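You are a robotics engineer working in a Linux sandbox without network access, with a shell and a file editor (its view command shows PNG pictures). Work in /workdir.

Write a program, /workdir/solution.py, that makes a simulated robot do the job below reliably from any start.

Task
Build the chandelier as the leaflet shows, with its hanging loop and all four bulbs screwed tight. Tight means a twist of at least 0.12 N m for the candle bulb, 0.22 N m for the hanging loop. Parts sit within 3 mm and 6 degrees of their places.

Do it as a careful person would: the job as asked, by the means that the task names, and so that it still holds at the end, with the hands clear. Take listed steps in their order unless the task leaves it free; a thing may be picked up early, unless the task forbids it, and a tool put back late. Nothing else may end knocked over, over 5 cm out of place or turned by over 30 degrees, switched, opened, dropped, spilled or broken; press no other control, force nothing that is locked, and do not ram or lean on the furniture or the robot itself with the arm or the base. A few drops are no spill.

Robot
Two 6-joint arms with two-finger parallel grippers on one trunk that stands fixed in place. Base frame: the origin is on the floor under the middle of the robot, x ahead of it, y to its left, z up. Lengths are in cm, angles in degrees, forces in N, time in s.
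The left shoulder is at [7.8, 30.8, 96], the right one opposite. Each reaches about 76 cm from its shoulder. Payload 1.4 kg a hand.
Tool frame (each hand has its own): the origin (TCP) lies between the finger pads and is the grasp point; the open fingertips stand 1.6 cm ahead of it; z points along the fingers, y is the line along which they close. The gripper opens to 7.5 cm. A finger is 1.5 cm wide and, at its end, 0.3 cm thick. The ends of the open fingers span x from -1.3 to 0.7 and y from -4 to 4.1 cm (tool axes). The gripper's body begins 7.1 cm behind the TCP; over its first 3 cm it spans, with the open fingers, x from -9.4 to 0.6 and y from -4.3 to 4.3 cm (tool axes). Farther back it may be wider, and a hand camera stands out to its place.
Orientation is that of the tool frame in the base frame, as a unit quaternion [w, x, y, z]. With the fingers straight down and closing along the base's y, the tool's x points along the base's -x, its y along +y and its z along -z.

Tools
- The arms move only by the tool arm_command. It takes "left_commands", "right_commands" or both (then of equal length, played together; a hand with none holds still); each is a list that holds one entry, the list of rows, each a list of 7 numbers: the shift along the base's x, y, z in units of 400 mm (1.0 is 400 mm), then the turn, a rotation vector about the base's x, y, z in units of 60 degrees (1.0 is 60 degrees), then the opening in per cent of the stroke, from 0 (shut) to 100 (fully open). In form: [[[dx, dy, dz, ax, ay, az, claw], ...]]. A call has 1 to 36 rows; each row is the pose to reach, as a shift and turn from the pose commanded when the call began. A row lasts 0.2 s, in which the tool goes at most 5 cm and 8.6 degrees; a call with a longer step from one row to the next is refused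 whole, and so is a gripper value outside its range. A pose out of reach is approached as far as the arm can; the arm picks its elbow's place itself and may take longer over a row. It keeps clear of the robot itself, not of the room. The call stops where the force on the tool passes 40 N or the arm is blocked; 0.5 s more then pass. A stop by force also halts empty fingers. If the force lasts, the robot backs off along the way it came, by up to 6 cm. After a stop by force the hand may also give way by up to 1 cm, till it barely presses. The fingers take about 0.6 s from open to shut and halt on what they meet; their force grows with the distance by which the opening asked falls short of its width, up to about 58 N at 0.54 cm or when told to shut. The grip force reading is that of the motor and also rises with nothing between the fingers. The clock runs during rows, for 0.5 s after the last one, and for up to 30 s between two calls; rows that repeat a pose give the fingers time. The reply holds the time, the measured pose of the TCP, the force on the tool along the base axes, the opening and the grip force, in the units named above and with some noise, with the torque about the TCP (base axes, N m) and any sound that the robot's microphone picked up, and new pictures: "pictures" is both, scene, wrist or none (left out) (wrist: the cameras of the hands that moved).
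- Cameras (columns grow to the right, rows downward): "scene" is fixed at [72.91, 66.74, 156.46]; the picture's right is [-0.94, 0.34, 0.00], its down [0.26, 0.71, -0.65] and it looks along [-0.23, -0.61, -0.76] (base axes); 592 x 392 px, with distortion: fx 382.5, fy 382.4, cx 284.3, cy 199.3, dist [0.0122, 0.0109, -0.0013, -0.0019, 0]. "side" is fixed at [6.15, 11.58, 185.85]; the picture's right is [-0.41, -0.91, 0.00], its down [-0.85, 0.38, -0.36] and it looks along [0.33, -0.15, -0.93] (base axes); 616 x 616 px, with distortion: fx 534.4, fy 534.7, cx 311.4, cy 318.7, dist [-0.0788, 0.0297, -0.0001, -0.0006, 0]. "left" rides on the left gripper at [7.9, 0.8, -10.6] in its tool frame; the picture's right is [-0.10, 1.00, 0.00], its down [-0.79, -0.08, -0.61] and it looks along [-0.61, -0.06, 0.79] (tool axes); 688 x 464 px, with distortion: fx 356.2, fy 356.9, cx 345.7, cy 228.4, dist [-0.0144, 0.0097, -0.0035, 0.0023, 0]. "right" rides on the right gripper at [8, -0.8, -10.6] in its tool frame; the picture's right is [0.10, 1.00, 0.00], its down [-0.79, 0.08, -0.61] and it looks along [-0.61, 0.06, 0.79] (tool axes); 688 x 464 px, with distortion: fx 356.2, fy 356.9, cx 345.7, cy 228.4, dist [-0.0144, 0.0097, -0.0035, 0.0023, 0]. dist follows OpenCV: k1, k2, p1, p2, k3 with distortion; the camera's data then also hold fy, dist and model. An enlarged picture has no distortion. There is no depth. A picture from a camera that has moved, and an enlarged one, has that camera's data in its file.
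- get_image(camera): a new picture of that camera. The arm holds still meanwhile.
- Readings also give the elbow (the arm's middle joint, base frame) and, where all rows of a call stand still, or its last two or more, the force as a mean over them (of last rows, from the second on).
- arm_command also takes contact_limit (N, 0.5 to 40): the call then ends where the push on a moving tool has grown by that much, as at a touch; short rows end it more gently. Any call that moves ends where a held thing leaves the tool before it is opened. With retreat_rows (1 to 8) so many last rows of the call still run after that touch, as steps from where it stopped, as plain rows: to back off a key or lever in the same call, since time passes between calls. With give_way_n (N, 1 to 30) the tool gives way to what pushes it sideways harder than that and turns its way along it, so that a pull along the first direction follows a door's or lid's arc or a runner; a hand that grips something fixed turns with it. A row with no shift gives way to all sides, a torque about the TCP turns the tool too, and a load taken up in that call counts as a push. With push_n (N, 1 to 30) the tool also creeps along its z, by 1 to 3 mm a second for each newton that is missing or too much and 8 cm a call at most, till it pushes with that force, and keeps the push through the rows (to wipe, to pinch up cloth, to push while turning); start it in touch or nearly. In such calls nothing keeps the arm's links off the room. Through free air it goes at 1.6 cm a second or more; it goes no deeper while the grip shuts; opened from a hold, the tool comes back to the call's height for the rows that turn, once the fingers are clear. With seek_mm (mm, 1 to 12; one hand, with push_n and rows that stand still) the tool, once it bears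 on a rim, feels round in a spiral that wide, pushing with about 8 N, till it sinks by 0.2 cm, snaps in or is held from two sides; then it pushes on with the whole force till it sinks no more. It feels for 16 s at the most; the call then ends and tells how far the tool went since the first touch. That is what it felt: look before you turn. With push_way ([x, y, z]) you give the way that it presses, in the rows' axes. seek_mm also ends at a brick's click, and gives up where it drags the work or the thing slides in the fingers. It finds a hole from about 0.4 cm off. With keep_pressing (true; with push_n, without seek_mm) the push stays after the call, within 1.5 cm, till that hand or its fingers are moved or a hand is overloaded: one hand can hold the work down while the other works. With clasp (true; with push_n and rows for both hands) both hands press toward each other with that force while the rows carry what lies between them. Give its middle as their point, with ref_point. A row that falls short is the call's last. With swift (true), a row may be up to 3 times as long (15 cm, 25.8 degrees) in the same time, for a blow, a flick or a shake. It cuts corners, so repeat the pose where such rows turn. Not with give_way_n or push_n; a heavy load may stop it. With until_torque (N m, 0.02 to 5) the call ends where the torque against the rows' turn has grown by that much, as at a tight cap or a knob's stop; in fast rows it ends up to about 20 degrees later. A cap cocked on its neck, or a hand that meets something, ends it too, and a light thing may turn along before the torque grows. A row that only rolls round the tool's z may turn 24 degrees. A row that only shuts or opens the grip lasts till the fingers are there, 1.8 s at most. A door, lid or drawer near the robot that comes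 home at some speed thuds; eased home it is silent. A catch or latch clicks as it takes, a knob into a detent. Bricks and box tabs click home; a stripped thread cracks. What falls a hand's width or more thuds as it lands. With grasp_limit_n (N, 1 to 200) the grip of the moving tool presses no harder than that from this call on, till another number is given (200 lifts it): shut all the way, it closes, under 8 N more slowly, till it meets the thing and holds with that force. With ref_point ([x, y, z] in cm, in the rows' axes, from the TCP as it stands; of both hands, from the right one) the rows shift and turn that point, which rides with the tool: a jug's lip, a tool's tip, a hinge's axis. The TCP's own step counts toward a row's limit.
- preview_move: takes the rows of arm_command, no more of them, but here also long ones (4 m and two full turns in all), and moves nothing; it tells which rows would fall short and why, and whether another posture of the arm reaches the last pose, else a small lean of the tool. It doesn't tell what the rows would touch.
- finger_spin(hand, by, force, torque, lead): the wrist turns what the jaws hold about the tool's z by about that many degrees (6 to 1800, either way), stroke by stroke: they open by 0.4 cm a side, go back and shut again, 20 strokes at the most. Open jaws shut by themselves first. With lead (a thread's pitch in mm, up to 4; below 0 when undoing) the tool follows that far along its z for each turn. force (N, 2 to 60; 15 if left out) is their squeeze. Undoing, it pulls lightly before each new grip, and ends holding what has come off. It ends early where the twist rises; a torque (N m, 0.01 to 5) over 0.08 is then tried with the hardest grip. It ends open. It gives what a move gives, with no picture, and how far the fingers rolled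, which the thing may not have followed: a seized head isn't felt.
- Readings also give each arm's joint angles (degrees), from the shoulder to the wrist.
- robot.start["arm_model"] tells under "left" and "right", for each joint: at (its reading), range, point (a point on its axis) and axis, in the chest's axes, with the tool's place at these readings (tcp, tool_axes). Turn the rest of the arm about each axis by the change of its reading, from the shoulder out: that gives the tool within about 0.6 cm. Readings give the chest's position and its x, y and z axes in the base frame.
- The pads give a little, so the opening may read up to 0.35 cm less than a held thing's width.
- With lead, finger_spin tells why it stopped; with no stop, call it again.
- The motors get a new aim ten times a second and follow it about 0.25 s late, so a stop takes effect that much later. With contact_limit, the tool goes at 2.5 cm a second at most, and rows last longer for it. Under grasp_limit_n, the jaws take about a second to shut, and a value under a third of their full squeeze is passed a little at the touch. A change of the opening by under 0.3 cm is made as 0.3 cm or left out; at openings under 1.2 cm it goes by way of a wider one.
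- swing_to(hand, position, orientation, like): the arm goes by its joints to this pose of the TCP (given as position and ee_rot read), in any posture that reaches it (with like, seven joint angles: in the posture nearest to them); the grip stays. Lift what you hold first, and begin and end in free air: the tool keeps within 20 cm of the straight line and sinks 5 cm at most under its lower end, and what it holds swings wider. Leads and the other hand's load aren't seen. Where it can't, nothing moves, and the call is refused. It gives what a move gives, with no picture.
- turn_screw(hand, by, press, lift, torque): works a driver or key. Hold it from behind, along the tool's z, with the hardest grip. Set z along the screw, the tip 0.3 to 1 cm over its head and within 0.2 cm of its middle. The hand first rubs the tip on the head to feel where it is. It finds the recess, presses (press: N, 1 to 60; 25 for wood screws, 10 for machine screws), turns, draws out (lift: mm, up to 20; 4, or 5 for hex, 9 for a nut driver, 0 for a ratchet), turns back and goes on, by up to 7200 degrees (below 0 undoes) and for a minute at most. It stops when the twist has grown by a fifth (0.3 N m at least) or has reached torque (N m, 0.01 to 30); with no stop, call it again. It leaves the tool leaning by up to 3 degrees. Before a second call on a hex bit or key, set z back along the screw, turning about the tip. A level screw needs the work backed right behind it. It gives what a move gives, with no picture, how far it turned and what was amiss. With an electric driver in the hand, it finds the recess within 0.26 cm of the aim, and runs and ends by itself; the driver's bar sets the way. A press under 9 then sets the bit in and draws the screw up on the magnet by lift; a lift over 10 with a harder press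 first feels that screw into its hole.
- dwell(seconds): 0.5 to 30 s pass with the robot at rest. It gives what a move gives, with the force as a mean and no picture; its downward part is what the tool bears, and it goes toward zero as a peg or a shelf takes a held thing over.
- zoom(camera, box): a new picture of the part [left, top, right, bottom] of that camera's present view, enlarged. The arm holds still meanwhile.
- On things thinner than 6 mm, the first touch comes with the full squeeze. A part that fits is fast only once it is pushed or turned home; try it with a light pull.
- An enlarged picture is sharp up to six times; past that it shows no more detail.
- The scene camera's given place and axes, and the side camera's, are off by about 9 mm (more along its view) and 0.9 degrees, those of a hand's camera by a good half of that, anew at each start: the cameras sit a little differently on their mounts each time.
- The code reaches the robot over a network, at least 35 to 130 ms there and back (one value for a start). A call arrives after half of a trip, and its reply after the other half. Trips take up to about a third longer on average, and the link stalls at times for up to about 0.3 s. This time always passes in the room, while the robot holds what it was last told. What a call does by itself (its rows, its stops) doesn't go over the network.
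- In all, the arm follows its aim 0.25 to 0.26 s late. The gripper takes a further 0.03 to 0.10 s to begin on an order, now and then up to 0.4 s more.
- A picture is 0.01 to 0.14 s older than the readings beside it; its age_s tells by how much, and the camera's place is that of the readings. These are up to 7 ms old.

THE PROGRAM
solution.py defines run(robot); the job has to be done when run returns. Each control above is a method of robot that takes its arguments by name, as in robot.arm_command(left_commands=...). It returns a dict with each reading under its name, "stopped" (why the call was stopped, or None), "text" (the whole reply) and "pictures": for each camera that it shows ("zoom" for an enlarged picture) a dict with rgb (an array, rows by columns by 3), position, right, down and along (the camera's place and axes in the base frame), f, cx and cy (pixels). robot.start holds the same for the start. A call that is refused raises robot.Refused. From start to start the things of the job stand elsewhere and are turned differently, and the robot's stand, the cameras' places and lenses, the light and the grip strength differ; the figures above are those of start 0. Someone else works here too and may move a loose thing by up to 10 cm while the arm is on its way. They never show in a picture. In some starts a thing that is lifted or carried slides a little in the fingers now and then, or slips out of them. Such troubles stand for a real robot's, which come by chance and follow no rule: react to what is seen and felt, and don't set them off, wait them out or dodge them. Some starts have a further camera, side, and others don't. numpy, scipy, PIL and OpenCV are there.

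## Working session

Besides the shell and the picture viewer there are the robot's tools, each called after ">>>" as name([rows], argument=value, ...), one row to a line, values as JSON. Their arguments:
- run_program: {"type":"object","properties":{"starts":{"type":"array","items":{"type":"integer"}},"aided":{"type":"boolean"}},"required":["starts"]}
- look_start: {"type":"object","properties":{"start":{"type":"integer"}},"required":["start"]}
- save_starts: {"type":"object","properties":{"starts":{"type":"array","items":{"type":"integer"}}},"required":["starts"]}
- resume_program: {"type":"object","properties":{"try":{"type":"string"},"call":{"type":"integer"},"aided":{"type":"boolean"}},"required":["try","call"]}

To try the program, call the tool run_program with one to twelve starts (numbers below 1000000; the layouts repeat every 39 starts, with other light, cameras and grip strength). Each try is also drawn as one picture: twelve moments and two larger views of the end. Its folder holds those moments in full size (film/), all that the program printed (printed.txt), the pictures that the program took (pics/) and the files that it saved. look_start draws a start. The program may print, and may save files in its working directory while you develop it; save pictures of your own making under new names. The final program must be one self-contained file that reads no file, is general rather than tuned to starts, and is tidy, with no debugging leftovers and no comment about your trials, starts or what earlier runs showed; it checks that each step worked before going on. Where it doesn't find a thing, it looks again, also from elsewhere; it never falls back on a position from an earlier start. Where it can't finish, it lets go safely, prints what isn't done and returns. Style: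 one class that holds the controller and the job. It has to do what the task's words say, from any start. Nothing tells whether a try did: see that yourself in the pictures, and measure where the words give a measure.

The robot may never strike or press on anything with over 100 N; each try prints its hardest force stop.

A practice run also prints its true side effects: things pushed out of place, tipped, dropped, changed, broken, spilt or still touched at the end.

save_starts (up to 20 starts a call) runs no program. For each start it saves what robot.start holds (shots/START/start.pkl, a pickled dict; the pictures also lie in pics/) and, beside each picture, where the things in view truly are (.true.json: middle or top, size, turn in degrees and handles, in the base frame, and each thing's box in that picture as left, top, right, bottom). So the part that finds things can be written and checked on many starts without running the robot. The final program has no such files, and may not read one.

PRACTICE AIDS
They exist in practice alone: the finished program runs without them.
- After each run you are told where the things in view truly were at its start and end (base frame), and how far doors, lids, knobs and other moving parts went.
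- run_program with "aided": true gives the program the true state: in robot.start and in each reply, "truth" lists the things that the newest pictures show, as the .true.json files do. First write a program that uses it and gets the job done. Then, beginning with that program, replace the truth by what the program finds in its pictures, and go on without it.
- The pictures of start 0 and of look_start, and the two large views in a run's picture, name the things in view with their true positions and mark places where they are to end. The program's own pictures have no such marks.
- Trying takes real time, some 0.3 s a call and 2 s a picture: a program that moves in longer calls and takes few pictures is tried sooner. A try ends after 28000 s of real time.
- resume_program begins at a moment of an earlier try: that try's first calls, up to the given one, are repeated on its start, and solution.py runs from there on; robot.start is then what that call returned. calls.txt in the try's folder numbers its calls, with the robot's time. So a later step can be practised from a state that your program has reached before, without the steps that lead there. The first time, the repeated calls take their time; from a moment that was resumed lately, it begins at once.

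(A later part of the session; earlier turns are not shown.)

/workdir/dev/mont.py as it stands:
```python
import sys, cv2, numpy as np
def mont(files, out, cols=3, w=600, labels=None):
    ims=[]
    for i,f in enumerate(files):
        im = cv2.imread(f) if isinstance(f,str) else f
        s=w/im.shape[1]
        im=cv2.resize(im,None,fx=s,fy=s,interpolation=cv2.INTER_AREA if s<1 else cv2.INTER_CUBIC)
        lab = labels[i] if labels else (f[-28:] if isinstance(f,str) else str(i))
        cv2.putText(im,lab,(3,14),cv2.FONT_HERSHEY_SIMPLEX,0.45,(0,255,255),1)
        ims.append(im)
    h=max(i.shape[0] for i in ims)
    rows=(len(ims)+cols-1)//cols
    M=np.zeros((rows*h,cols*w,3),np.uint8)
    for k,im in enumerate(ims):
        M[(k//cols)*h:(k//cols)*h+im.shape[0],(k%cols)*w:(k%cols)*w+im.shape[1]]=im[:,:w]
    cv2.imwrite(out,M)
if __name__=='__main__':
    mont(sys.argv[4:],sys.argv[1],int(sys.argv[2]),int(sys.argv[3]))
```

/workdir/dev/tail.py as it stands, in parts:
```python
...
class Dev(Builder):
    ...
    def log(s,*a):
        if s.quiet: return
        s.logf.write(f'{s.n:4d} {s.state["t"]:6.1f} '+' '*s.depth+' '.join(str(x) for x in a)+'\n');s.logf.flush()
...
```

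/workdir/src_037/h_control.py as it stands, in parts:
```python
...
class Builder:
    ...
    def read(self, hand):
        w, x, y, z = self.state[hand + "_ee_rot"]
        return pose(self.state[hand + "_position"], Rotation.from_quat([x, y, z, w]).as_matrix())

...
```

```bash
cd /workdir; cat > dev/tw.py <<'EOF'
import sys,glob,re
for d in sorted(sum((glob.glob(f'/workdir/runs/{a}_*') for a in sys.argv[1:]),[])):
    L=open(d+'/log.txt').read().split('\n');last=None;out=[];pend=None
    for l in L:
        w=l.split()
        if '-> twist' in l: last=w[3]
        elif '-> screw' in l: pend=f'{w[3][0]} {last}'
        elif '-> inspect' in l and pend: out.append(f'{pend} h{w[3]}');pend=None
    print(d[-9:],' | '.join(out))
EOF
python dev/tw.py 037; cd dev; python sk.py 037 | cut -c1-170; ls ../runs/037_start312/film | head -20
```

```text
_start312 s twist hinspect | s twist hinspect | s twist hinspect | s twist hinspect | s twist hinspect
_start313 s twist hinspect | s twist hinspect | s twist hinspect | s twist hinspect | s twist hinspect
_start314 s twist hinspect | s twist hinspect | s twist hinspect | s twist hinspect | s twist hinspect
_start315 s twist hinspect | s twist hinspect | s twist hinspect | s twist hinspect | s twist hinspect
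_start316 s twist hinspect | s twist hinspect | s twist hinspect | s twist hinspect | s twist hinspect
_start317 s twist hinspect | s twist hinspect | s twist hinspect | s twist hinspect | s twist hinspect
_start318 s twist hinspect | s twist hinspect | s twist hinspect | s twist hinspect | s twist hinspect
_start319 s twist hinspect | s twist hinspect | s twist hinspect | s twist hinspect | s twist hinspect
_start320 s twist hinspect | s twist hinspect | s twist hinspect | s twist hinspect | s twist hinspect
_start321 s twist hinspect | s twist hinspect | s twist hinspect | s twist hinspect | s twist hinspect
_start334 s twist hinspect | s twist hinspect | s twist hinspect | s twist hinspect | s twist hinspect
_start338 s twist hinspect | s twist hinspect | s twist hinspect | s twist hinspect | s twist hinspect
37_start312 556 r45 rim 25,-40,4 | -7,13,(18) 2,6,(35) 19,-8,(62) 9,4,(63) OK r0.51 0.88
37_start312 631 l45 rim 19,52,9 | -14,-5,(10) -4,-13,(31) 8,1,(63) -4,-10,(63) OK r0.60 0.91
37_start312 707 r45 rim 11,-54,-6 | -15,16,(52) -3,-7,(74) -14,13,(75) OK r0.52 0.65
37_start312 803 r45 rim 19,-68,4 | -8,-9,(48) 26,-37,(63) 6,-16,(64) OK r0.07 r0.49 0.76
37_start313 567 r45 rim -2,-44,-4 | -39,19,(13) -15,14,(27) 0,-6,(64) -17,12,(64) OK r0.48 0.90
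37_start313 645 l45 rim 25,45,-4 | 1,19,(41) 17,27,(62) 5,19,(62) OK r0.63 0.82
37_start313 718 r60 rim -35,-55,-27 | -1,-6,(15) -4,4,(31) 14,-16,(62) 5,2,(62) OK r0.63 0.81
37_start313 798 r60 rim 24,-56,-2 | -9,-2,(3) -1,7,(34) -3,21,(52) 19,-36,(43) 19,-30,(70) 19,-30,(70) OK r0.61 0.98
37_start314 572 r45 rim 21,-38,4 | -2,1,(20) -1,7,(33) -2,8,(63) -12,16,(63) OK r0.52 0.80
37_start314 646 l45 rim 27,42,0 | 3,3,(10) 4,-2,(39) 15,0,(61) 4,-8,(62) OK r0.62 0.59
37_start314 722 l60 rim -4,55,-9 | 2,2,(24) 23,11,(67) 15,-2,(67) OK r0.45 0.82
37_start314 811 r45 rim 25,-46,-2 | -14,0,(46) 7,-16,(60) -3,1,(60) OK r0.48 0.77
37_start315 556 r45 rim 21,-37,1 | 3,-13,(10) -3,-2,(40) 1,0,(57) -9,7,(58) OK r0.51 0.70
37_start315 628 r45 rim 11,-43,-3 | -8,-5,(28) 10,-14,(60) -1,2,(60) OK r0.43 0.69
37_start315 700 r52 rim 16,-45,20 | -4,-18,(37) 18,-37,(58) -2,-20,(58) OK r0.48 0.81
37_start315 774 r75 rim -2,-34,12 | -3,-11,(7) -3,-2,(32) 13,-3,(57) -7,5,(57) OK r0.60 0.83
37_start316 577 r45 rim 3,-60,3 | -10,-18,(2) -3,16,(52) -2,-5,(81) -11,12,(81) OK r0.48 0.97
37_start316 657 r45 rim 30,-33,-4 | 7,-4,(23) 23,-6,(56) 14,2,(56) OK r0.51 0.79
37_start316 728 r52 rim 32,-43,-19 | -9,-1,(12) -5,-6,(17) -22,11,(19) -29,15,(11) -18,10,(40) -18,10,(40) 0,0,(-59) -17,12,(32) -17,12,(32) FAIL
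37_start316 742 r52 rim -31,51,8 | -3,23,(0) 0,13,(6) 30,-32,(45) 8,-9,(55) 26,-26,(55) OK r0.41 0.86
37_start316 833 r60 rim 23,-54,-9 | -6,-9,(35) 3,24,(41) 15,-51,(32) 14,-37,(60) 4,3,(61) -10,-9,(68) -25,-2,(68) OK r0.73 0.89
37_start317 546 l45 rim 11,39,1 | -1,6,(18) -9,-9,(29) -7,-24,(56) -2,22,(48) -7,9,(60) -6,11,(60) OK r0.54 0.79
37_start317 621 r45 rim 19,-40,1 | 4,-15,(19) -9,-8,(37) 9,-17,(60) -1,-6,(60) OK r0.48 0.90
37_start317 693 r75 rim -14,-39,-4 | -1,-4,(0) 1,7,(38) 14,-9,(62) 5,8,(62) OK r0.69 0.67
37_start317 787 r45 rim 35,-72,14 | -19,-12,(50) 11,-39,(66) -4,-24,(66) OK r0.08 r0.57 0.76
37_start318 552 r45 rim 12,-40,8 | -9,-1,(7) -10,5,(22) -5,19,(35) -6,15,(59) -16,22,(59) OK r0.15 r0.62 0.77
37_start318 627 r75 rim -15,-53,-13 | -1,-15,(4) 0,5,(35) 22,7,(47) 8,-40,(42) 8,-38,(64) 8,-38,(64) OK r0.70 0.79
37_start318 710 r60 rim 18,-62,-12 | -2,-10,(31) 9,-20,(61) -10,-12,(61) OK r0.74 0.77
37_start318 783 r68 rim 36,-49,7 | -21,8,(36) -7,15,(61) 21,-32,(51) 28,-28,(75) 29,-29,(75) OK r0.47 0.85
37_start319 591 r45 rim 11,-61,7 | 0,-12,(6) -16,17,(45) -4,21,(60) 1,-8,(49) 1,0,(62) 6,-9,(62) OK r0.46 0.64
37_start319 673 l45 rim 21,41,-4 | -6,11,(30) 12,16,(55) 0,8,(55) OK r0.65 0.88
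37_start319 746 r45 rim 21,-39,-3 | -10,-1,(40) 0,-14,(62) -17,1,(63) OK r0.46 0.79
37_start319 820 r82 rim 8,-49,11 | -13,-7,(2) -6,7,(38) -4,22,(60) -4,22,(60) OK r0.59 0.88
37_start320 564 r45 rim 11,-57,5 | -5,7,(18) 2,8,(35) 15,-4,(59) 7,6,(59) OK r0.48 0.74
37_start320 637 r68 rim -36,-14,-6 | 2,-21,(29) 8,14,(41) -8,-15,(41) -3,1,(49) -3,1,(49) 0,0,(-46) -1,16,(52) -1,16,(52) OK r0.51 0.94
37_start320 720 r68 rim -5,-44,23 | 12,-9,(29) 26,-25,(61) 19,-9,(61) OK r0.57 1.07
37_start320 810 r60 rim -58,24,-14 | 6,-7,(44) -9,19,(54) 6,1,(53) OK r0.31 0.88
37_start321 586 l23 rim -47,58,-4 | 4,-18,(13) 6,-14,(27) 1,7,(62) -6,-2,(62) OK r0.57 0.79
37_start321 660 l45 rim -8,55,-8 | -3,18,(13) -3,-3,(16) 0,-8,(22) 12,-7,(66) 12,-7,(66) OK r0.53 1.30
37_start321 746 r45 rim 26,-50,2 | 6,-14,(5) -6,14,(25) 20,-2,(65) 6,8,(66) OK r0.50 0.76
37_start321 818 r45 rim 7,-62,1 | -4,6,(41) 16,-16,(67) 3,3,(67) OK r0.36 1.12
37_start334 659 r45 rim 9,-41,-9 | 5,-6,(26) 23,-12,(62) 13,-3,(62) OK r0.49 0.62
37_start334 734 l45 rim 31,48,-3 | 1,9,(11) -8,-7,(36) 6,1,(65) -6,-8,(65) OK r0.63 0.91
37_start334 808 r68 rim 14,-58,3 | -8,13,(35) 12,7,(58) 2,-35,(57) 12,-18,(70) 19,-30,(70) OK r0.56 0.84
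37_start334 900 r45 rim 23,-57,0 | -1,-6,(43) 17,-21,(62) -3,-3,(62) OK r0.15 r0.47 0.60
37_start338 559 r45 rim 24,-50,12 | -21,6,(26) 8,-16,(59) -2,-4,(59) OK r0.45 0.67
37_start338 633 r45 rim -32,62,6 | -8,26,(6) 1,-6,(43) -14,19,(61) -5,9,(61) OK r0.10 r0.45 0.90
37_start338 710 r75 rim -23,-40,-12 | -9,-13,(15) -6,-11,(36) -10,-6,(60) -10,-6,(60) OK r0.53 0.94
37_start338 785 r68 rim -3,-53,3 | -3,-10,(13) -8,8,(34) 7,17,(57) 10,-31,(48) 15,-24,(63) 15,-25,(63) OK r0.54 0.72
00_0s.png
01_44s.png
02_96s.png
03_213s.png
04_306s.png
05_424s.png
06_586s.png
07_807s.png
08_1056s.png
09_1307s.png
10_1528s.png
11_1772s.png
```

View /workdir/runs/037_start334/film.png

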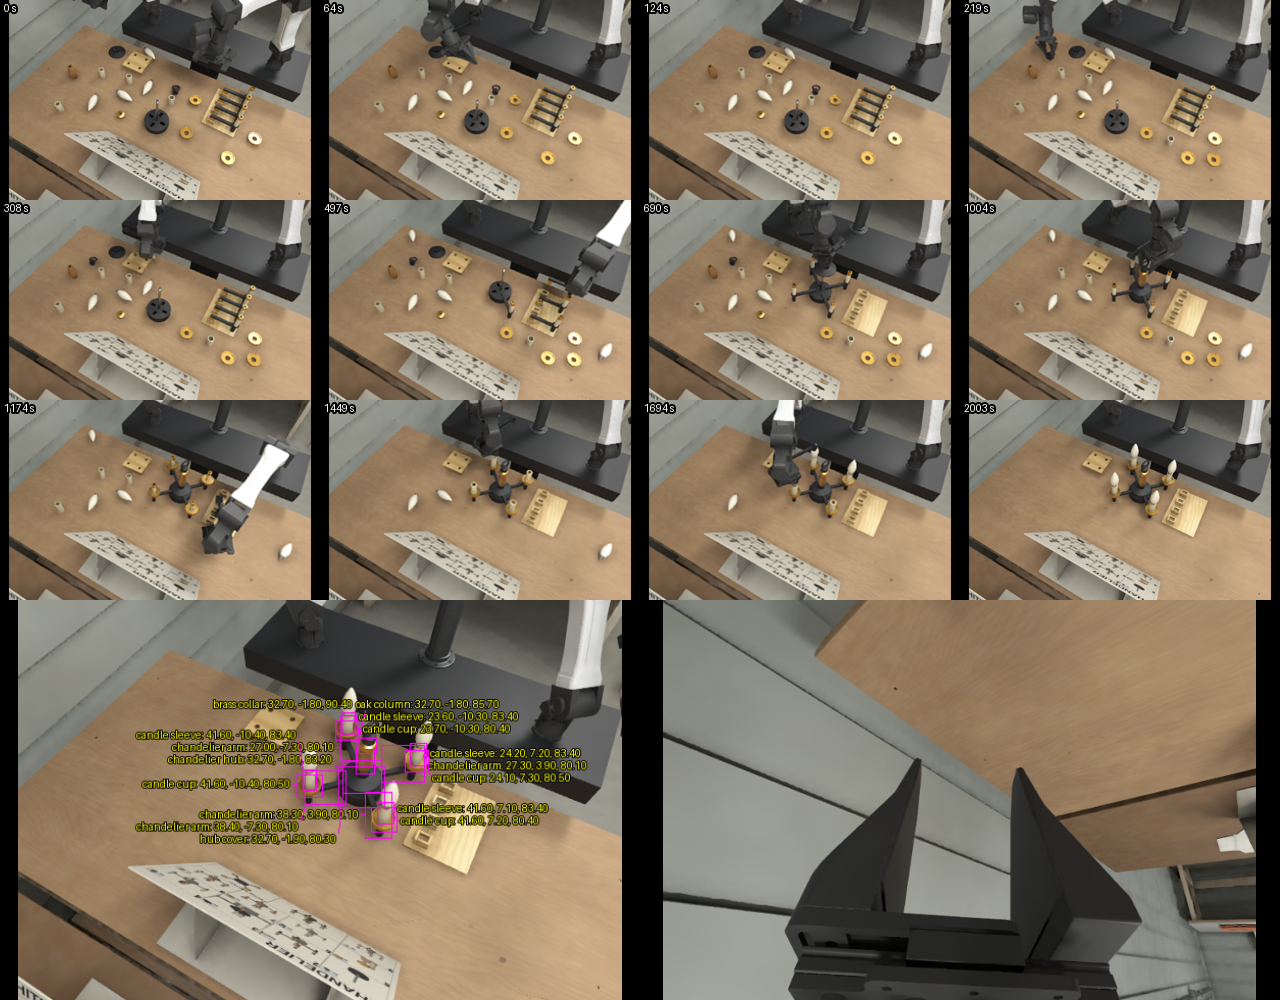

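```bash
cd /workdir; sed -i "s/last=w\[3\]/last=w[4]/; s/{w\[3\]\[0\]}/{w[4][0]}/; s/h{w\[3\]}/h{w[4]}/" dev/tw.py; python dev/tw.py 037; python dev/mont.py /tmp/ends.png 4 1500 $(for d in runs/037_start*; do ls $d/film/11_*; done); grep -h PRINT runs/037_*/log.txt | grep -v built
```

```text
_start312 T 0.44 h0.05 | T 0.58 h0.13 | T 0.39 h0.18 | T 0.44 h-0.13 | T 0.31 h-0.01
_start313 T 0.35 h-0.04 | T 0.39 h0.03 | T 0.54 h0.06 | T 0.46 h0.10 | T 0.54 h0.09
_start314 T 0.36 h0.08 | T 0.38 h0.08 | T 0.50 h0.08 | T 0.75 h0.18 | T 0.43 h0.16
_start315 T 0.31 h0.05 | T 0.54 h0.16 | T 0.56 h0.06 | T 0.36 h0.10 | T 0.29 h0.06
_start316 T 0.30 h0.02 | T 0.51 h0.19 | T 0.29 h0.15 | T 0.42 h0.08 | T 0.39 h-0.12
_start317 T 0.42 h0.07 | T 0.46 h0.09 | T 0.36 h0.14 | T 0.43 h-0.08 | T 0.38 h-0.00
_start318 T 0.29 h0.07 | T 0.47 h0.11 | T 0.38 h0.06 | T 0.33 h0.09 | T 0.33 h0.14
_start319 T 0.35 h0.07 | T 0.42 h0.16 | T 0.36 h0.02 | T 0.44 h0.10 | T 0.43 h0.14
_start320 T 0.45 h-0.01 | T 0.39 h0.12 | T 0.44 h0.01 | T 0.39 h0.19 | T 0.35 h0.05
_start321 T 0.42 h0.05 | T 0.50 h0.06 | T 0.41 h0.04 | T 0.52 h0.19 | T 0.38 h-0.10
_start334 T 0.44 h0.10 | T 0.56 h0.06 | T 0.55 h0.13 | T 0.38 h-0.13 | T 0.39 h-0.03
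_start338 T 0.36 h-0.00 | T 0.33 h0.15 | T 0.34 h-0.05 | T 0.33 h0.01 | T 0.42 h-0.15
 873 1771.5 PRINT calls 873 cpu 176 MB 363 seated 20
 868 1722.4 PRINT calls 868 cpu 141 MB 363 seated 20
 225  506.9 PRINT Setback: the hub cover is not where it was.
 880 1786.0 PRINT calls 880 cpu 183 MB 365 seated 20
  71  193.6 PRINT Setback: the hub is not where it was.
 845 1764.2 PRINT calls 845 cpu 156 MB 363 seated 20
 904 1890.7 PRINT calls 904 cpu 193 MB 363 seated 20
 870 1755.8 PRINT calls 870 cpu 150 MB 367 seated 20
 850 1733.8 PRINT calls 850 cpu 155 MB 363 seated 20
 888 1878.4 PRINT calls 888 cpu 173 MB 363 seated 20
 380  780.4 PRINT Setback: the candle cup is not where it was.
 528 1022.2 PRINT Setback: the candle sleeve is not where it was.
 532 1029.6 PRINT Setback: the candle sleeve is not where it was.
 891 1784.4 PRINT calls 891 cpu 164 MB 363 seated 20
 894 1797.5 PRINT calls 894 cpu 168 MB 364 seated 20
  76  195.7 PRINT Setback: the right arm was stopped: stopped in row 6 (right hand): the held thing left the tool; the commanded pose is now the measured one.
 161  413.4 PRINT Setback: the hub is not where it was.
 973 2003.5 PRINT calls 973 cpu 216 MB 363 seated 20
 868 1710.5 PRINT calls 868 cpu 167 MB 363 seated 20
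```

View /tmp/ends.png

```text
read_image /tmp/ends.png failed: ret.returncode=1, ret.stderr=b'convert: the picture is 6000x2814 pixels; each side may be at most 4096\n'
```

```bash
cd /workdir; python dev/mont.py /tmp/ends.png 4 440 $(for d in runs/037_start*; do ls $d/film/11_*; done); cat src/e_parts.py
```

```text
# ---------------------------------------------------------------- the kit

TABLE = 74.0
ON_TABLE = (1.0, 1.0, 0.01, 0.02, 0.02, 10.0)
STANDS = (0.6, 0.6, 0.15, 0.3, 0.3, 2.0)
IN_HAND = (0.3, 0.1, 0.3, 1.5, 6.0, 2.0)
HUB_TOP, STEM_TOP, SLOT_AT = 3.56, 18.4, 3.0
TUBE_AT, TUBE_TOP, TENON_FOOT = 9.6, 12.2, 1.5
RACK_TOP, RACK_PITCH, BLOCK_TOP, BLOCK_HOLE_AT = 0.6, 5.2, 1.9, 3.2
PIN = 1.39
# A thread: the twist (N m) that it needs, its pitch, the turns (degrees) that take it home, and the squeeze (N) for it.
LOOP_THREAD = Record(twist=0.22, pitch=0.18, home=1440, squeeze=40)
BULB_THREAD = Record(twist=0.12, pitch=0.26, home=1080, squeeze=28)
RACK_PLACES = [pose([0, (k - 1.5) * RACK_PITCH, RACK_TOP]) for k in range(4)]
BLOCK_HOLES = [pose(turn(Z * 90 * k) @ (X + Y) * BLOCK_HOLE_AT) for k in range(4)]


def lying(along, height, dip, roll=0.0):
    """The rest of a part on its side: the point along its axis lies at this height and the axis dips toward x."""
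    return pose(height * Z, turn(Y * (90 + dip)) @ turn(Z * roll)) @ pose(-along * Z)


def upturned(height):
    return pose(height * Z, turn(X * 180))


def kind(name, count, shape, rests, period=0, grips=(), squeeze=40, weight=0.0, tip=(0, 0, 0), peg=False, fallen=(),
         tone=(0.0, 9.0), yaws=None, wide=0.0):
    """A sort of thing. It looks the same when turned about its z by the period, or by any angle if that is 0.

    It is found in one of its rests, or in a fallen one after a mishap. A grip is the point on an upright axis
    where the pads meet it, how far ahead of the TCP that lies, and its width there. Squeeze and weight are in N.
    The tip is the middle of the face that meets its seat first: the end of a peg, or else the mouth of a bore.
    The tone bounds its lightness as a share of the table's, and the yaws how it may be turned.
    It is given as wide if it is wider above its grip.
    """
    return Record(name=name, count=count, shape=shape, rests=rests, period=period, grips=grips, squeeze=squeeze,
                  weight=weight, tip=np.array(tip, float), peg=peg, fallen=list(fallen), tone=tone, yaws=yaws,
                  wide=wide, grasps=None)


def hub_shape():
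    corners = [(SLOT_AT + 1.03 * a, 0.63 * b, HUB_TOP) for a, b in ((-1, -1), (1, -1), (1, 1), (-1, 1))]
    slot = [line(corners[k - 1], corners[k], Z, 8 if k % 2 else 5) for k in range(4)]
    return union(lathe([(0, 0), (5.17, 0), (5.17, HUB_TOP), (0, HUB_TOP)], [1, 2]),
                 lathe([(0, HUB_TOP), (0.49, HUB_TOP), (0.49, STEM_TOP - 1.2), (0.49, STEM_TOP - 0.6), (0.49, STEM_TOP),
                        (0, STEM_TOP)], []), marks(ring(0.49, STEM_TOP, 20)),
                 *[marks(*slot, frame=pose(axes=turn(Z * 90 * k))) for k in range(4)])


def arm_shape():
    tube = pose(TUBE_AT * X)
    profile = [(0, 0), (0.88, 0), (0.88, 5.17), (1.35, 5.17), (1.35, 5.57), (0.88, 5.57), (0.88, TUBE_TOP),
               (0.62, TUBE_TOP), (0.62, 10.9), (0, 10.9)]
    return union(lathe(profile, [1, 3, 4, 5, 6, 7], tube), marks(ring(0.88, 10.6), frame=tube),
                 box((-0.95, -0.575, 3.65), (TUBE_AT, 0.575, 4.75)), box((-1.0, -0.57, TENON_FOOT), (1.0, 0.57, 3.65)))


def loop_shape():
    angles = np.radians(np.arange(15, 360, 30))
    return union(lathe([(0.55, 0), (1.36, 0), (1.36, 2.0), (0, 2.0), (0, 1.3), (0.55, 1.3)], [0, 1, 2]),
                 lathe(np.c_[1.68 + 0.37 * np.cos(angles), 0.37 * np.sin(angles)], [], pose(3.58 * Z, turn(X * 90))))


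def block_shape():
    hole = ring(0.67, BLOCK_TOP)
    hole[:, 6:9] = Z
    return union(box((-5.5, -5.5, 0), (5.5, 5.5, BLOCK_TOP)), *[marks(hole, frame=place) for place in BLOCK_HOLES])


def rack_shape():
    pockets = [hull(list(itertools.product((-1.8, 1.8), (y - 1.4, y + 1.4), (0, 3.0))))
               for y in (np.arange(4) - 1.5) * RACK_PITCH]
    return union(box((-2.5, -10.3, 0), (10.8, 10.3, RACK_TOP)), *pockets)


def round_shape(profile, creases):
    return union(lathe(profile, creases))


STANDING = [np.eye(4)]
HUB = kind("hub", 1, hub_shape(), STANDING, 90, [((0, 0, z), 0.0, 0.98) for z in (13.5, 16.0, 9.0)], 200)
ARM = kind("arm", 4, arm_shape(), [pose(RACK_TOP * Z - 5 * X)], 360,
           [((TUBE_AT, 0, 10.2), 0.0, 1.76), ((TUBE_AT, 0, 11.0), 0.3, 1.76)], 200, 1.3, TENON_FOOT * Z, True,
           [lying(5.4, 1.1, 0.0, roll) for roll in (90, -90)])
COVER = kind("hub cover", 1,
             round_shape([(0.57, 0), (4.39, 0), (4.39, 0.39), (1.6, 1.3), (1.6, 3.0), (0.57, 3.0)], [1, 2, 3, 4, 5]),
             STANDING, 0, [((0, 0, 2.4), 0.7, 3.2)], weight=1.0)
COLUMN = kind("oak column", 1,
              round_shape([(0.57, 0), (1.21, 0), (1.74, 1.46), (2.0, 2.92), (1.61, 5.36), (1.2, 7.8), (0.57, 7.8)],
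                          [0, 1, 5, 6]),
              STANDING, 0, [((0, 0, 2.92), 0.2, 4.0)], weight=0.4, fallen=[lying(2.92, 2.0, 9.0)])
COLLAR = kind("brass collar", 1, round_shape([(0.57, 0), (1.8, 0), (1.8, 1.09), (0.9, 1.6), (0.57, 1.6)], [0, 1, 2, 4]),
              STANDING, 0, [((0, 0, 0.9), 0.9, 3.6), ((0, 0, 1.1), 1.0, 3.6)], weight=0.4)
LOOP = kind("hanging loop", 1, loop_shape(), [lying(2.5, 1.11, 15.7, 90.0)], 180, [((0, 0, 0.85), 0.5, 2.72)],
            weight=0.4, fallen=STANDING, tone=(0.0, 0.58), wide=4.1)
CUP = kind("candle cup", 4,
           round_shape([(0.97, 0), (2.32, 0), (2.65, 0.75), (2.65, 1.7), (2.34, 1.7), (2.34, 1.2), (0.97, 1.2)],
                       [0, 1, 3, 4, 5, 6]),
           STANDING, 0, [((0, 0, 1.3), 0.7, 5.3)], weight=0.4)
SLEEVE = kind("candle sleeve", 4, round_shape([(0.97, 0), (1.25, 0), (1.25, 5.2), (0.97, 5.2)], [0, 1, 2, 3]),
              STANDING, 0, [((0, 0, 3.0), 0.0, 2.5)], 20, 0.1, fallen=[lying(2.6, 1.25, 0.0)])
BULB = kind("candle bulb", 4,
            union(lathe([(0, 0), (0.5, 0), (0.5, PIN), (0.9, PIN), (1.455, 2.78), (1.67, 4.0), (1.62, 5.2), (1.31, 6.5),
                         (0.77, 8.0), (0.15, 9.1), (0, 9.1)], [1, 2, 3]), marks(blunt_ring(0.15, 9.1, 36))),
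            [lying(4.5, 1.64, 2.6)], 0, [((0, 0, 4.4), 0.4, 3.34), ((0, 0, 4.4), 0.9, 3.34)], 42, 0.25, peg=True,
            tone=(0.7, 9.0))
BLOCK = kind("bulb block", 1, block_shape(), STANDING, 90)
RACK = kind("rack", 1, rack_shape(), STANDING, 360)
FULL_RACK = kind("rack of arms", 1, union(RACK.shape, *[moved(ARM.shape, place) for place in RACK_PLACES]),
                 [pose(-5 * X)], 360)
LEAFLET = kind("leaflet", 1, union(box((0, -21.1, 0), (0.3, 21.1, 31.4), 1.5)), [pose(0.2 * Z, turn(Y * 30))], 360,
               yaws=(-16, 16))
AT_START = (HUB, FULL_RACK, COVER, COLUMN, COLLAR, LOOP, CUP, SLEEVE, BULB, BLOCK)


def seat(sort, base, frame, mouth, drops=(), thread=None):
    """A part's place in the frame of its base, which is the hub or the part on another seat.

    The part first meets the base when it is higher by the mouth. It is let go at one of the drops above its place,
    or where its thread begins."""
    return Record(kind=sort, base=base, frame=frame, mouth=mouth, drops=drops or (mouth - 0.5,), thread=thread,
                  part=None, effort=0.0, tries=0, turned=0.0, done=False, seen=False)


def leaflet_steps():
    """The seats in the leaflet's order, step by step."""
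    def on_stem(sort, height, *more):
        return [seat(sort, None, pose(height * Z), STEM_TOP - height, *more)]

    def on_tubes(sort, height, *more):
        return [seat(sort, arm, pose([TUBE_AT, 0, height]), TUBE_TOP - height, *more) for arm in arms]

    arms = [seat(ARM, None, pose(axes=turn(Z * 90 * k)) @ pose(SLOT_AT * X), HUB_TOP - TENON_FOOT, (0.0,)) for k in range(4)]
    return [arms, on_stem(COVER, 4.75, (0.8, 2.6, 4.4)), on_stem(COLUMN, 7.75, (0.5, 2.2)), on_stem(COLLAR, 15.55, (0.4,)),
            on_stem(LOOP, 17.15, (), LOOP_THREAD), on_tubes(CUP, 5.57, (0.5, 1.8)), on_tubes(SLEEVE, 6.77, (0.5, 1.8)),
            on_tubes(BULB, TUBE_TOP - 1.36, (), BULB_THREAD)]


def thing(sort, frame, holder=None):
    """A thing of a kind: loose, standing in a holder, or on a seat of the chandelier."""
    return Record(kind=sort, shape=sort.shape, frame=frame, holder=holder, seat=None, rating=0.0, sightings=0.0)


def middle_of(item):
    return carry(item.frame, item.shape.middle)


def overlap(one, other):
    """How deep two things lie in each other; below zero, about how far they are apart."""
    apart = length(middle_of(one) - middle_of(other))
    if apart > one.shape.radius + other.shape.radius + FIELD_REACH or one.holder is other or other.holder is one:
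        return -FIELD_REACH
    room = [distance_to(b.shape, carry(inverse(b.frame) @ a.frame, np.vstack([a.shape.skin, a.shape.middle]))).min()
            for a, b in ((one, other), (other, one))]
    return -min(*room, apart - 2.0)


def is_upright(frame):
    return abs(frame[2, 2]) > 0.95


def is_round(sort, frame):
    """Whether turning the thing about the vertical changes nothing."""
    return not sort.period and is_upright(frame)


# ---------------------------------------------------------------- the hands

MOUNT = {"left": pose([7.952, 0.755, -10.654], turn([-28.4, -31.38, 91.76])),
         "right": pose([7.961, -0.774, -10.623], turn([-30.57, -27.7, 81.11]))}


def hand_shape(opening):
    """What the hand hides from its own camera."""
    finger = np.array([(-0.8, 0, 1.7), (0.9, 0, 1.7), (0.9, 0.7, 1.7), (-0.8, 0.7, 1.7), (0.9, 0, -7), (0.9, 3.3, -7),
                       (-9.5, 0, -5.3), (-9.5, 3, -5.3), (0.9, 1.2, -1.3)]) + (opening / 2 - 0.15) * Y
    return union(hull(finger), hull(finger * (1, -1, 1)), hull(list(itertools.product((-9.6, 0.8), (-7, 7), (-6.3, -12)))))
```

View /tmp/ends.png

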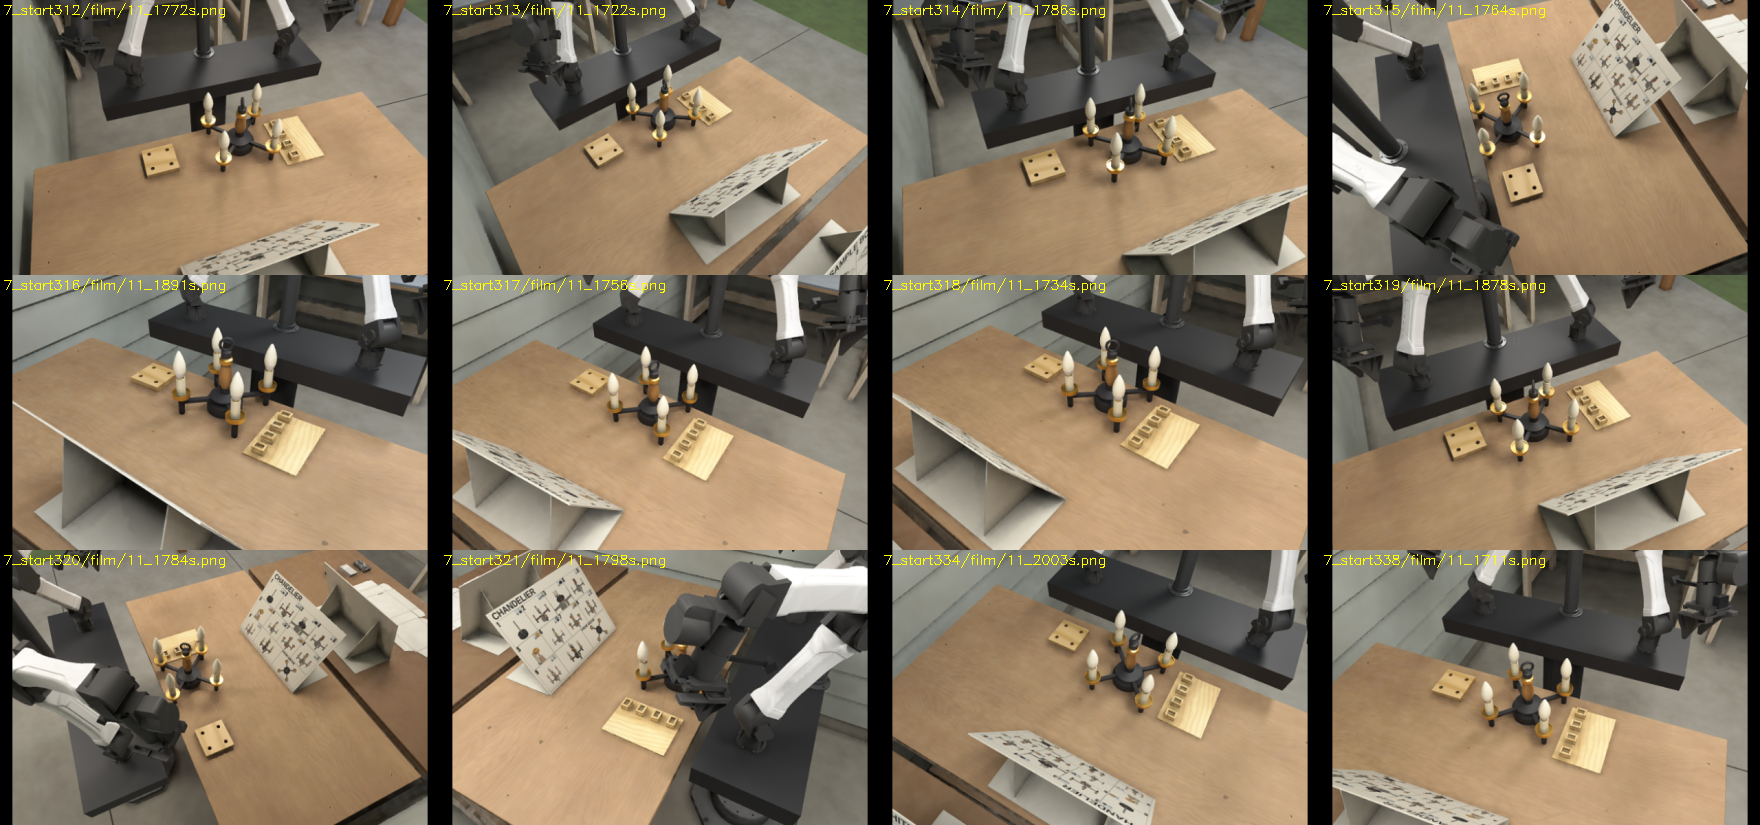

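```bash
cd /workdir; cat src/i_look.py
```

```text
    # ------------------------------------------------------------ looking

    def look(self, hand, at=None, half=5.0):
        """A view by a hand's camera: the whole picture, or an enlarged one that spans half (cm) round a point."""
        arm = self.arms[hand]
        if at is None:
            picture = self.call("get_image", camera=hand)["pictures"][hand]
        else:
            lens = arm.lens
            lens.frame = camera_pose(hand, self.joints(hand), arm.errors, arm.play)
            pixel, depth = project(lens, at)
            span = lens.size * min(half * lens.f / depth / lens.size[1], 0.5)
            pixel = np.clip(pixel, span, lens.size - span)
            picture = self.call("zoom", camera=hand, box=[round(v) for v in np.r_[pixel - span, pixel + span]])["pictures"]["zoom"]
        view = view_of(picture)
        view.hand, view.play, view.opening = hand, arm.play, self.state[hand + "_opening"]
        arm.mounts.append(gap(inverse(self.read(hand)) @ view.frame, MOUNT[hand]))
        view.joints = joints_for(hand, view.frame @ inverse(nudge(MOUNT[hand], np.mean(arm.mounts, 0))))
        view.mount = nudge(MOUNT[hand], arm.errors[15:])
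        view.frame = camera_pose(hand, view.joints, arm.errors, arm.play)
        block_view(view, self.things)
        return view

    def look_at(self, point, distance=30.0, hands=SIDE):
        """Take a camera to some place from which it sees a point from about this distance, and look."""
        choices = []
        for hand in hands:
            axes = aim(self.random.uniform(-180, 180, 300), self.random.uniform(-25, 55, 300))
            rays = axes @ unit([-0.31, 0, 0.95]) * distance * self.random.uniform(0.8, 1.3, (300, 1))
            tools = poses(point - rays - axes @ MOUNT[hand][:3, 3], axes)
            costs = self.stand_costs(hand, tools, [0], self.arms[hand].opening, self.things, 2.0)
            costs += 6 * np.abs(unit(rays)[:, 2] + 0.88) + self.random.uniform(0, 1, 300) + self.arms[hand].parked
            choices.append((costs.min(), hand, tools[costs.argmin()]))
        cost, hand, tool = min(choices, key=lambda choice: choice[0])
        if np.isinf(cost):
            return None
        self.travel(hand, tool)
        return self.look(hand)

    def missing(self, sorts=AT_START):
        """The kinds of which not all are known."""
        return [sort for sort in sorts if sum(item.kind is sort for item in self.things) < sort.count]

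    def search(self, views, sorts, least, centres=None, fallen=False):
        """Add the missing things of these kinds that the views show."""
        wanted = [(sort, rest) for sort in self.missing(sorts) for rest in sort.rests + sort.fallen * fallen]
        if centres is None:
            centres = list(itertools.product(np.arange(22, 80, TILE), np.arange(-64, 70, TILE)))
        for item in discover(views, self.things, wanted, centres, least) if wanted else ():
            if self.missing([item.kind]) and not self.off_table(item):
                self.things.append(item)

    def off_table(self, item, margin=-1.0):
        """Whether a thing lies past the table's edges or within a margin of them, once these are known."""
        (x, y, _), table = middle_of(item), self.table
        return table.top == TABLE and min(x - table.near, y - table.right - 3, table.left - y - 3) < margin

    def weed(self, views):
        """Forget the things that the views do not bear out, and those that lie in a likelier one."""
        rate(views, self.things)
        kept = []
        for item in sorted(self.things, key=lambda item: -item.rating):
            if item.rating > 0.33 and not self.off_table(item) and all(overlap(item, other) < 0.8 for other in kept):
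                kept.append(item)
        self.things = kept

    def comb(self, sorts, near, fallen=False):
        """Look all over the table, beginning near a point, till no thing of these kinds is missing."""
        xs = np.arange(self.table.near + 9, 75, 18)
        spots = [np.array([x, y, TABLE]) for x in xs for y in np.linspace(self.table.right + 10, self.table.left - 10, 6)]
        views = []
        for spot in [np.r_[near[:2], TABLE]] * 2 + sorted(spots, key=lambda spot: length(spot - near)):
            view = self.look_at(spot) if self.missing(sorts) else None
            if view:
                views = views[-1:] + [view]
                self.search([view], sorts, 0.48, fallen=fallen)
                self.search(views, sorts, 0.4, [spot], fallen)
        return not self.missing(sorts)

    def survey(self):
        """Look over the table with both hands: this finds the things and tells the errors of the arms."""
        views, errors = [], {hand: arm.errors for hand, arm in self.arms.items()}
        covariance = {hand: np.diag(ERROR_SPREAD ** 2) for hand in SIDE}
        for hand, posture in itertools.product(SIDE, SURVEY):
            self.travel(hand, posture, 0.0)
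            view = self.look(hand)
            slopes = camera_slopes(view, errors[hand])[1]
            register(view, self.things, slopes @ covariance[hand] @ slopes.T + np.diag((3 * SLACK) ** 2))
            views.append(view)
            for stage in range(2):
                trace(view, self.things, 7)
                covariance = adjust(views, self.things, errors)
                self.weed(views)
                if not stage:
                    self.search([view], AT_START, 0.48)
            view.maps.clear()
            self.arms[hand].errors = errors[hand]
        for play in (5, 0):
            for view in views:
                trace(view, self.things, play)
            adjust(views, self.things, errors)
            for item in self.things if play else ():
                polish(views_of(views, item), item)
        for hand in SIDE:
            self.arms[hand].errors = errors[hand]
        self.table = table_bounds(views)
        self.weed(views)
        self.search(views, AT_START, 0.36)
        self.things += find_leaflet(views, self.things)
        self.comb(AT_START, np.array([40.0, 0.0, TABLE]))
        for full in [item for item in self.things if item.kind is FULL_RACK]:
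            rack = thing(RACK, full.frame)
            self.things = [item for item in self.things if item is not full] + [rack]
            self.things += [thing(ARM, rack.frame @ place, rack) for place in RACK_PLACES]
        self.hub = next((item for item in self.things if item.kind is HUB), None)
        return True

    def forget(self, item):
        self.things = [other for other in self.things if other is not item]

    def sight_loose(self, view, item):
        """Bring a loose thing's place up to date from a view. Returns whether it is there; if not, it is looked for."""
        before = item.frame
        share = outline(view, item.shape, before, item).share
        polish([view], item, (1.0, 1.0, 0.1, 0.3, 0.3, 10.0), play=1.0)
        if item.rating > 0.4 and item.sightings > min(0.25, 0.6 * share):
            return True
        item.frame = before
        if item.seat:
            self.seats_in_doubt = True
            return False
        if item.holder and self.find_again(item.holder) and length(gap(item.frame, before)[:3]) > 0.7:
            return False
        self.forget(item)
        centres = [middle_of(item)[:2] + TILE * np.array(tile) for tile in itertools.product((-0.5, 0.5), repeat=2)]
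        self.search([view], [item.kind], 0.42, centres, True)
        self.comb([item.kind], middle_of(item), True)
        return False

    def sight_held(self, hand, views):
        """Measure in some views how the hand holds its thing. Returns whether they show it."""
        arm, sort = self.arms[hand], self.arms[hand].item.kind
        grip = np.array(sort.grips[0][0], float)
        pivot = carry(arm.held, grip)
        inner = [Record(**{**vars(view), "frame": view.mount}) for view in views]
        for view in inner:
            block_view(view, [])
        rolls = np.outer((0, -5, 5) if sort is BULB else (0,), np.cross(Y, arm.held[:3, 2]))
        slips = [pose(grip - slide * Z, turn(Z * spin)) @ pose(-grip)
                 for slide in (0.0, 0.8) for spin in ((0, -9, 9) if sort.period else (0,))]
        usual = max(rating_of(inner, sort.shape, arm.held)[1], 0.1)

        def fits(angles, slips, play):
            for angle, roll, slip in itertools.product(angles, rolls, slips):
                start = pose(pivot, turn(Y * angle + roll)) @ pose(-pivot) @ arm.held @ slip
                held, rating, share = best_fit(inner, sort.shape, [start], IN_HAND, pivot=grip, play=play)
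                yield Record(held=held, rating=rating, worth=rating * min(share / usual, 0.9) ** 0.7 - 0.04 * (play > 1))

        best = max(fits((0, -6, 6), slips[:1], 0.6), key=lambda found: found.worth)
        for angles, enough in ((range(-18, 19, 6), 0.58 if sort is ARM else 0.42), ((-40, -32, -25, 25, 32, 40), 0.33)):
            if best.rating < enough:
                best = max(best, *fits(angles, slips, 1.2), key=lambda found: found.worth)
        if best.rating > 0.3:
            arm.held, arm.item.frame = best.held, self.tool(hand) @ best.held
        return best.rating > 0.3

    def group(self, base=None):
        """A holder or an arm with all that is on it; for the hub, the whole chandelier."""
        base = base or self.hub
        return [base] + [item for item in self.things
                         if item.holder is base or item.seat and (base is self.hub or self.base_of(item.seat) is base)]

    def base_of(self, place):
        return place.base.part if place.base else self.hub

    def shape_of(self, base, views):
        """The shape of a base's whole group. The views are told that only the other things hide it."""
        group = self.group(base)
        for view in views:
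            block_view(view, [item for item in self.things if not any(item is member for member in group)])
        return union(*[moved(item.shape, inverse(base.frame) @ item.frame) for item in group])

    def sight_base(self, views, base, point, starts=(), play=0.8):
        """Measure in some views where the hub, an arm or a holder stands, most closely near a point.

        It is sought from the starts, if any, or else where it stood. Returns its pose as these views have it,
        or None if they show that it is not there."""
        group, whole, frame = self.group(base), self.shape_of(base, views), base.frame
        back, drawn = inverse(frame), outline(views[0], whole, frame)
        pivot = carry(back, point)
        if starts or len(drawn.pixels) > 30:
            fits = [best_fit(views, whole, starts or [frame], STANDS, COARSE[2:] + FINE[3:], pivot=pivot, play=some)
                    for some in ((play,) if drawn.share > 0.4 or starts else (play, 0.0))]
            frame, rating, _ = max(fits, key=lambda result: result[1])
            sure = 0.34 - 0.005 * len(group)
            if rating < (sure if drawn.share > 0.5 or starts else 0.14):
                return None
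            level = pose(np.r_[carry(frame, pivot)[:2], point[2]], turn(Z * heading(frame[:3, 0]))) @ pose(-pivot)
            for item in group if rating > sure and (starts or drawn.share > 0.12) else ():
                item.frame = level @ back @ item.frame
        for view in views:
            block_view(view, self.things)
        return fit(views, base.shape, frame, (0.06, 0.06, 0.04, 0.05, 0.05, 0.3), FINE[3:], base, pivot)

    def find_again(self, base):
        """Look for the hub or a holder, first where it stood and then all round. Returns the view that shows it, if any."""
        point, angles = np.r_[middle_of(base)[:2], TABLE], np.arange(-45, 45, 5)
        for distance in (34, 34, 40, 46):
            view = self.look_at(point + 4 * Z, distance)
            if view:
                turned = [spun(base.frame, point, angle) for angle in angles]
                if self.sight_base([view], base, point, turned, 3.0) is not None:
                    return view
                whole = self.shape_of(base, [view])
                places = likeliest([(view, *open_field(view))], whole, turned, floor_grid(13))
                shifts = [carry(frame @ inverse(base.frame), point) - point for frame, _ in places]
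                if self.sight_base([view], base, point, [pose(shift) @ frame for shift in shifts for frame in turned]) is not None:
                    return view
        return None

    def find_chandelier(self):
        """Look for the chandelier where it has got to, and then for each of its arms."""
        view = self.find_again(self.hub)
        if not view:
            raise Setback("the chandelier is not where it stood")
        for place in (place for place in self.steps[0] if place.part):
            self.sight_base([view], place.part, middle_of(place.part))

    def find_seats(self):
        """Forget how the arms were seen to sit in the hub, and look for the chandelier anew."""
        for place in (place for place in self.steps[0] if place.part):
            change = self.seat_pose(place) @ inverse(place.part.frame)
            for item in self.group(place.part):
                item.frame = change @ item.frame
        self.find_chandelier()
        self.seats_in_doubt = False

    def height_of(self, view, item):
        """How far above its seat a view shows a part; None if it does not show it there."""
        place, base = item.seat, self.base_of(item.seat)
        item.seat = None
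        frame = self.sight_base([view], base, middle_of(item))
        item.seat = place
        if frame is None:
            return None
        seated = pose((frame @ place.frame)[:3, 3], item.frame[:3, :3])
        starts = [raised(seated, lift) for lift in np.arange(0, min(place.mouth, 5.0), 0.5)]
        spread = (0.06, 0.06, 0.5, 1.0, 1.0, 2.0 if place.kind is ARM else 15.0)
        found, rating, share = best_fit([view], item.shape, starts, spread, FINE, item, pivot=np.zeros(3))
        if rating < 0.45 and place.kind is LOOP:
            starts = [spun(start, start[:3, 3], yaw) for start in starts for yaw in range(0, 180, 20)]
            found, rating, share = best_fit([view], item.shape, starts, spread, FINE, item, pivot=np.zeros(3))
        if rating < 0.3 or share < 0.15:
            return None
        axes = turn(Z * heading(found[:3, 0]))
        item.frame = pose(self.seat_pose(place)[:3, 3] + found[:3, 3] - seated[:3, 3], axes)
        return found[2, 3] - seated[2, 3]

    def inspect(self, item, expected=0.0):
        """How far above its seat a part is. Unless the first look shows what is expected, more are taken."""
        heights = []
        for attempt in range(4):
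            hand = min(SIDE, key=lambda hand: self.arms[hand].parked)
            view = self.look_at(middle_of(item), 24) if attempt else self.look(hand)
            height = self.height_of(view, item) if view else None
            heights += [] if height is None else [height]
            if len(heights) > 1 or heights and abs(heights[0] - expected) < 0.2:
                return min(heights, key=lambda height: abs(height - expected))
            if attempt == 1 and not heights:
                self.find_seats()
        return heights[0] if heights else None
```

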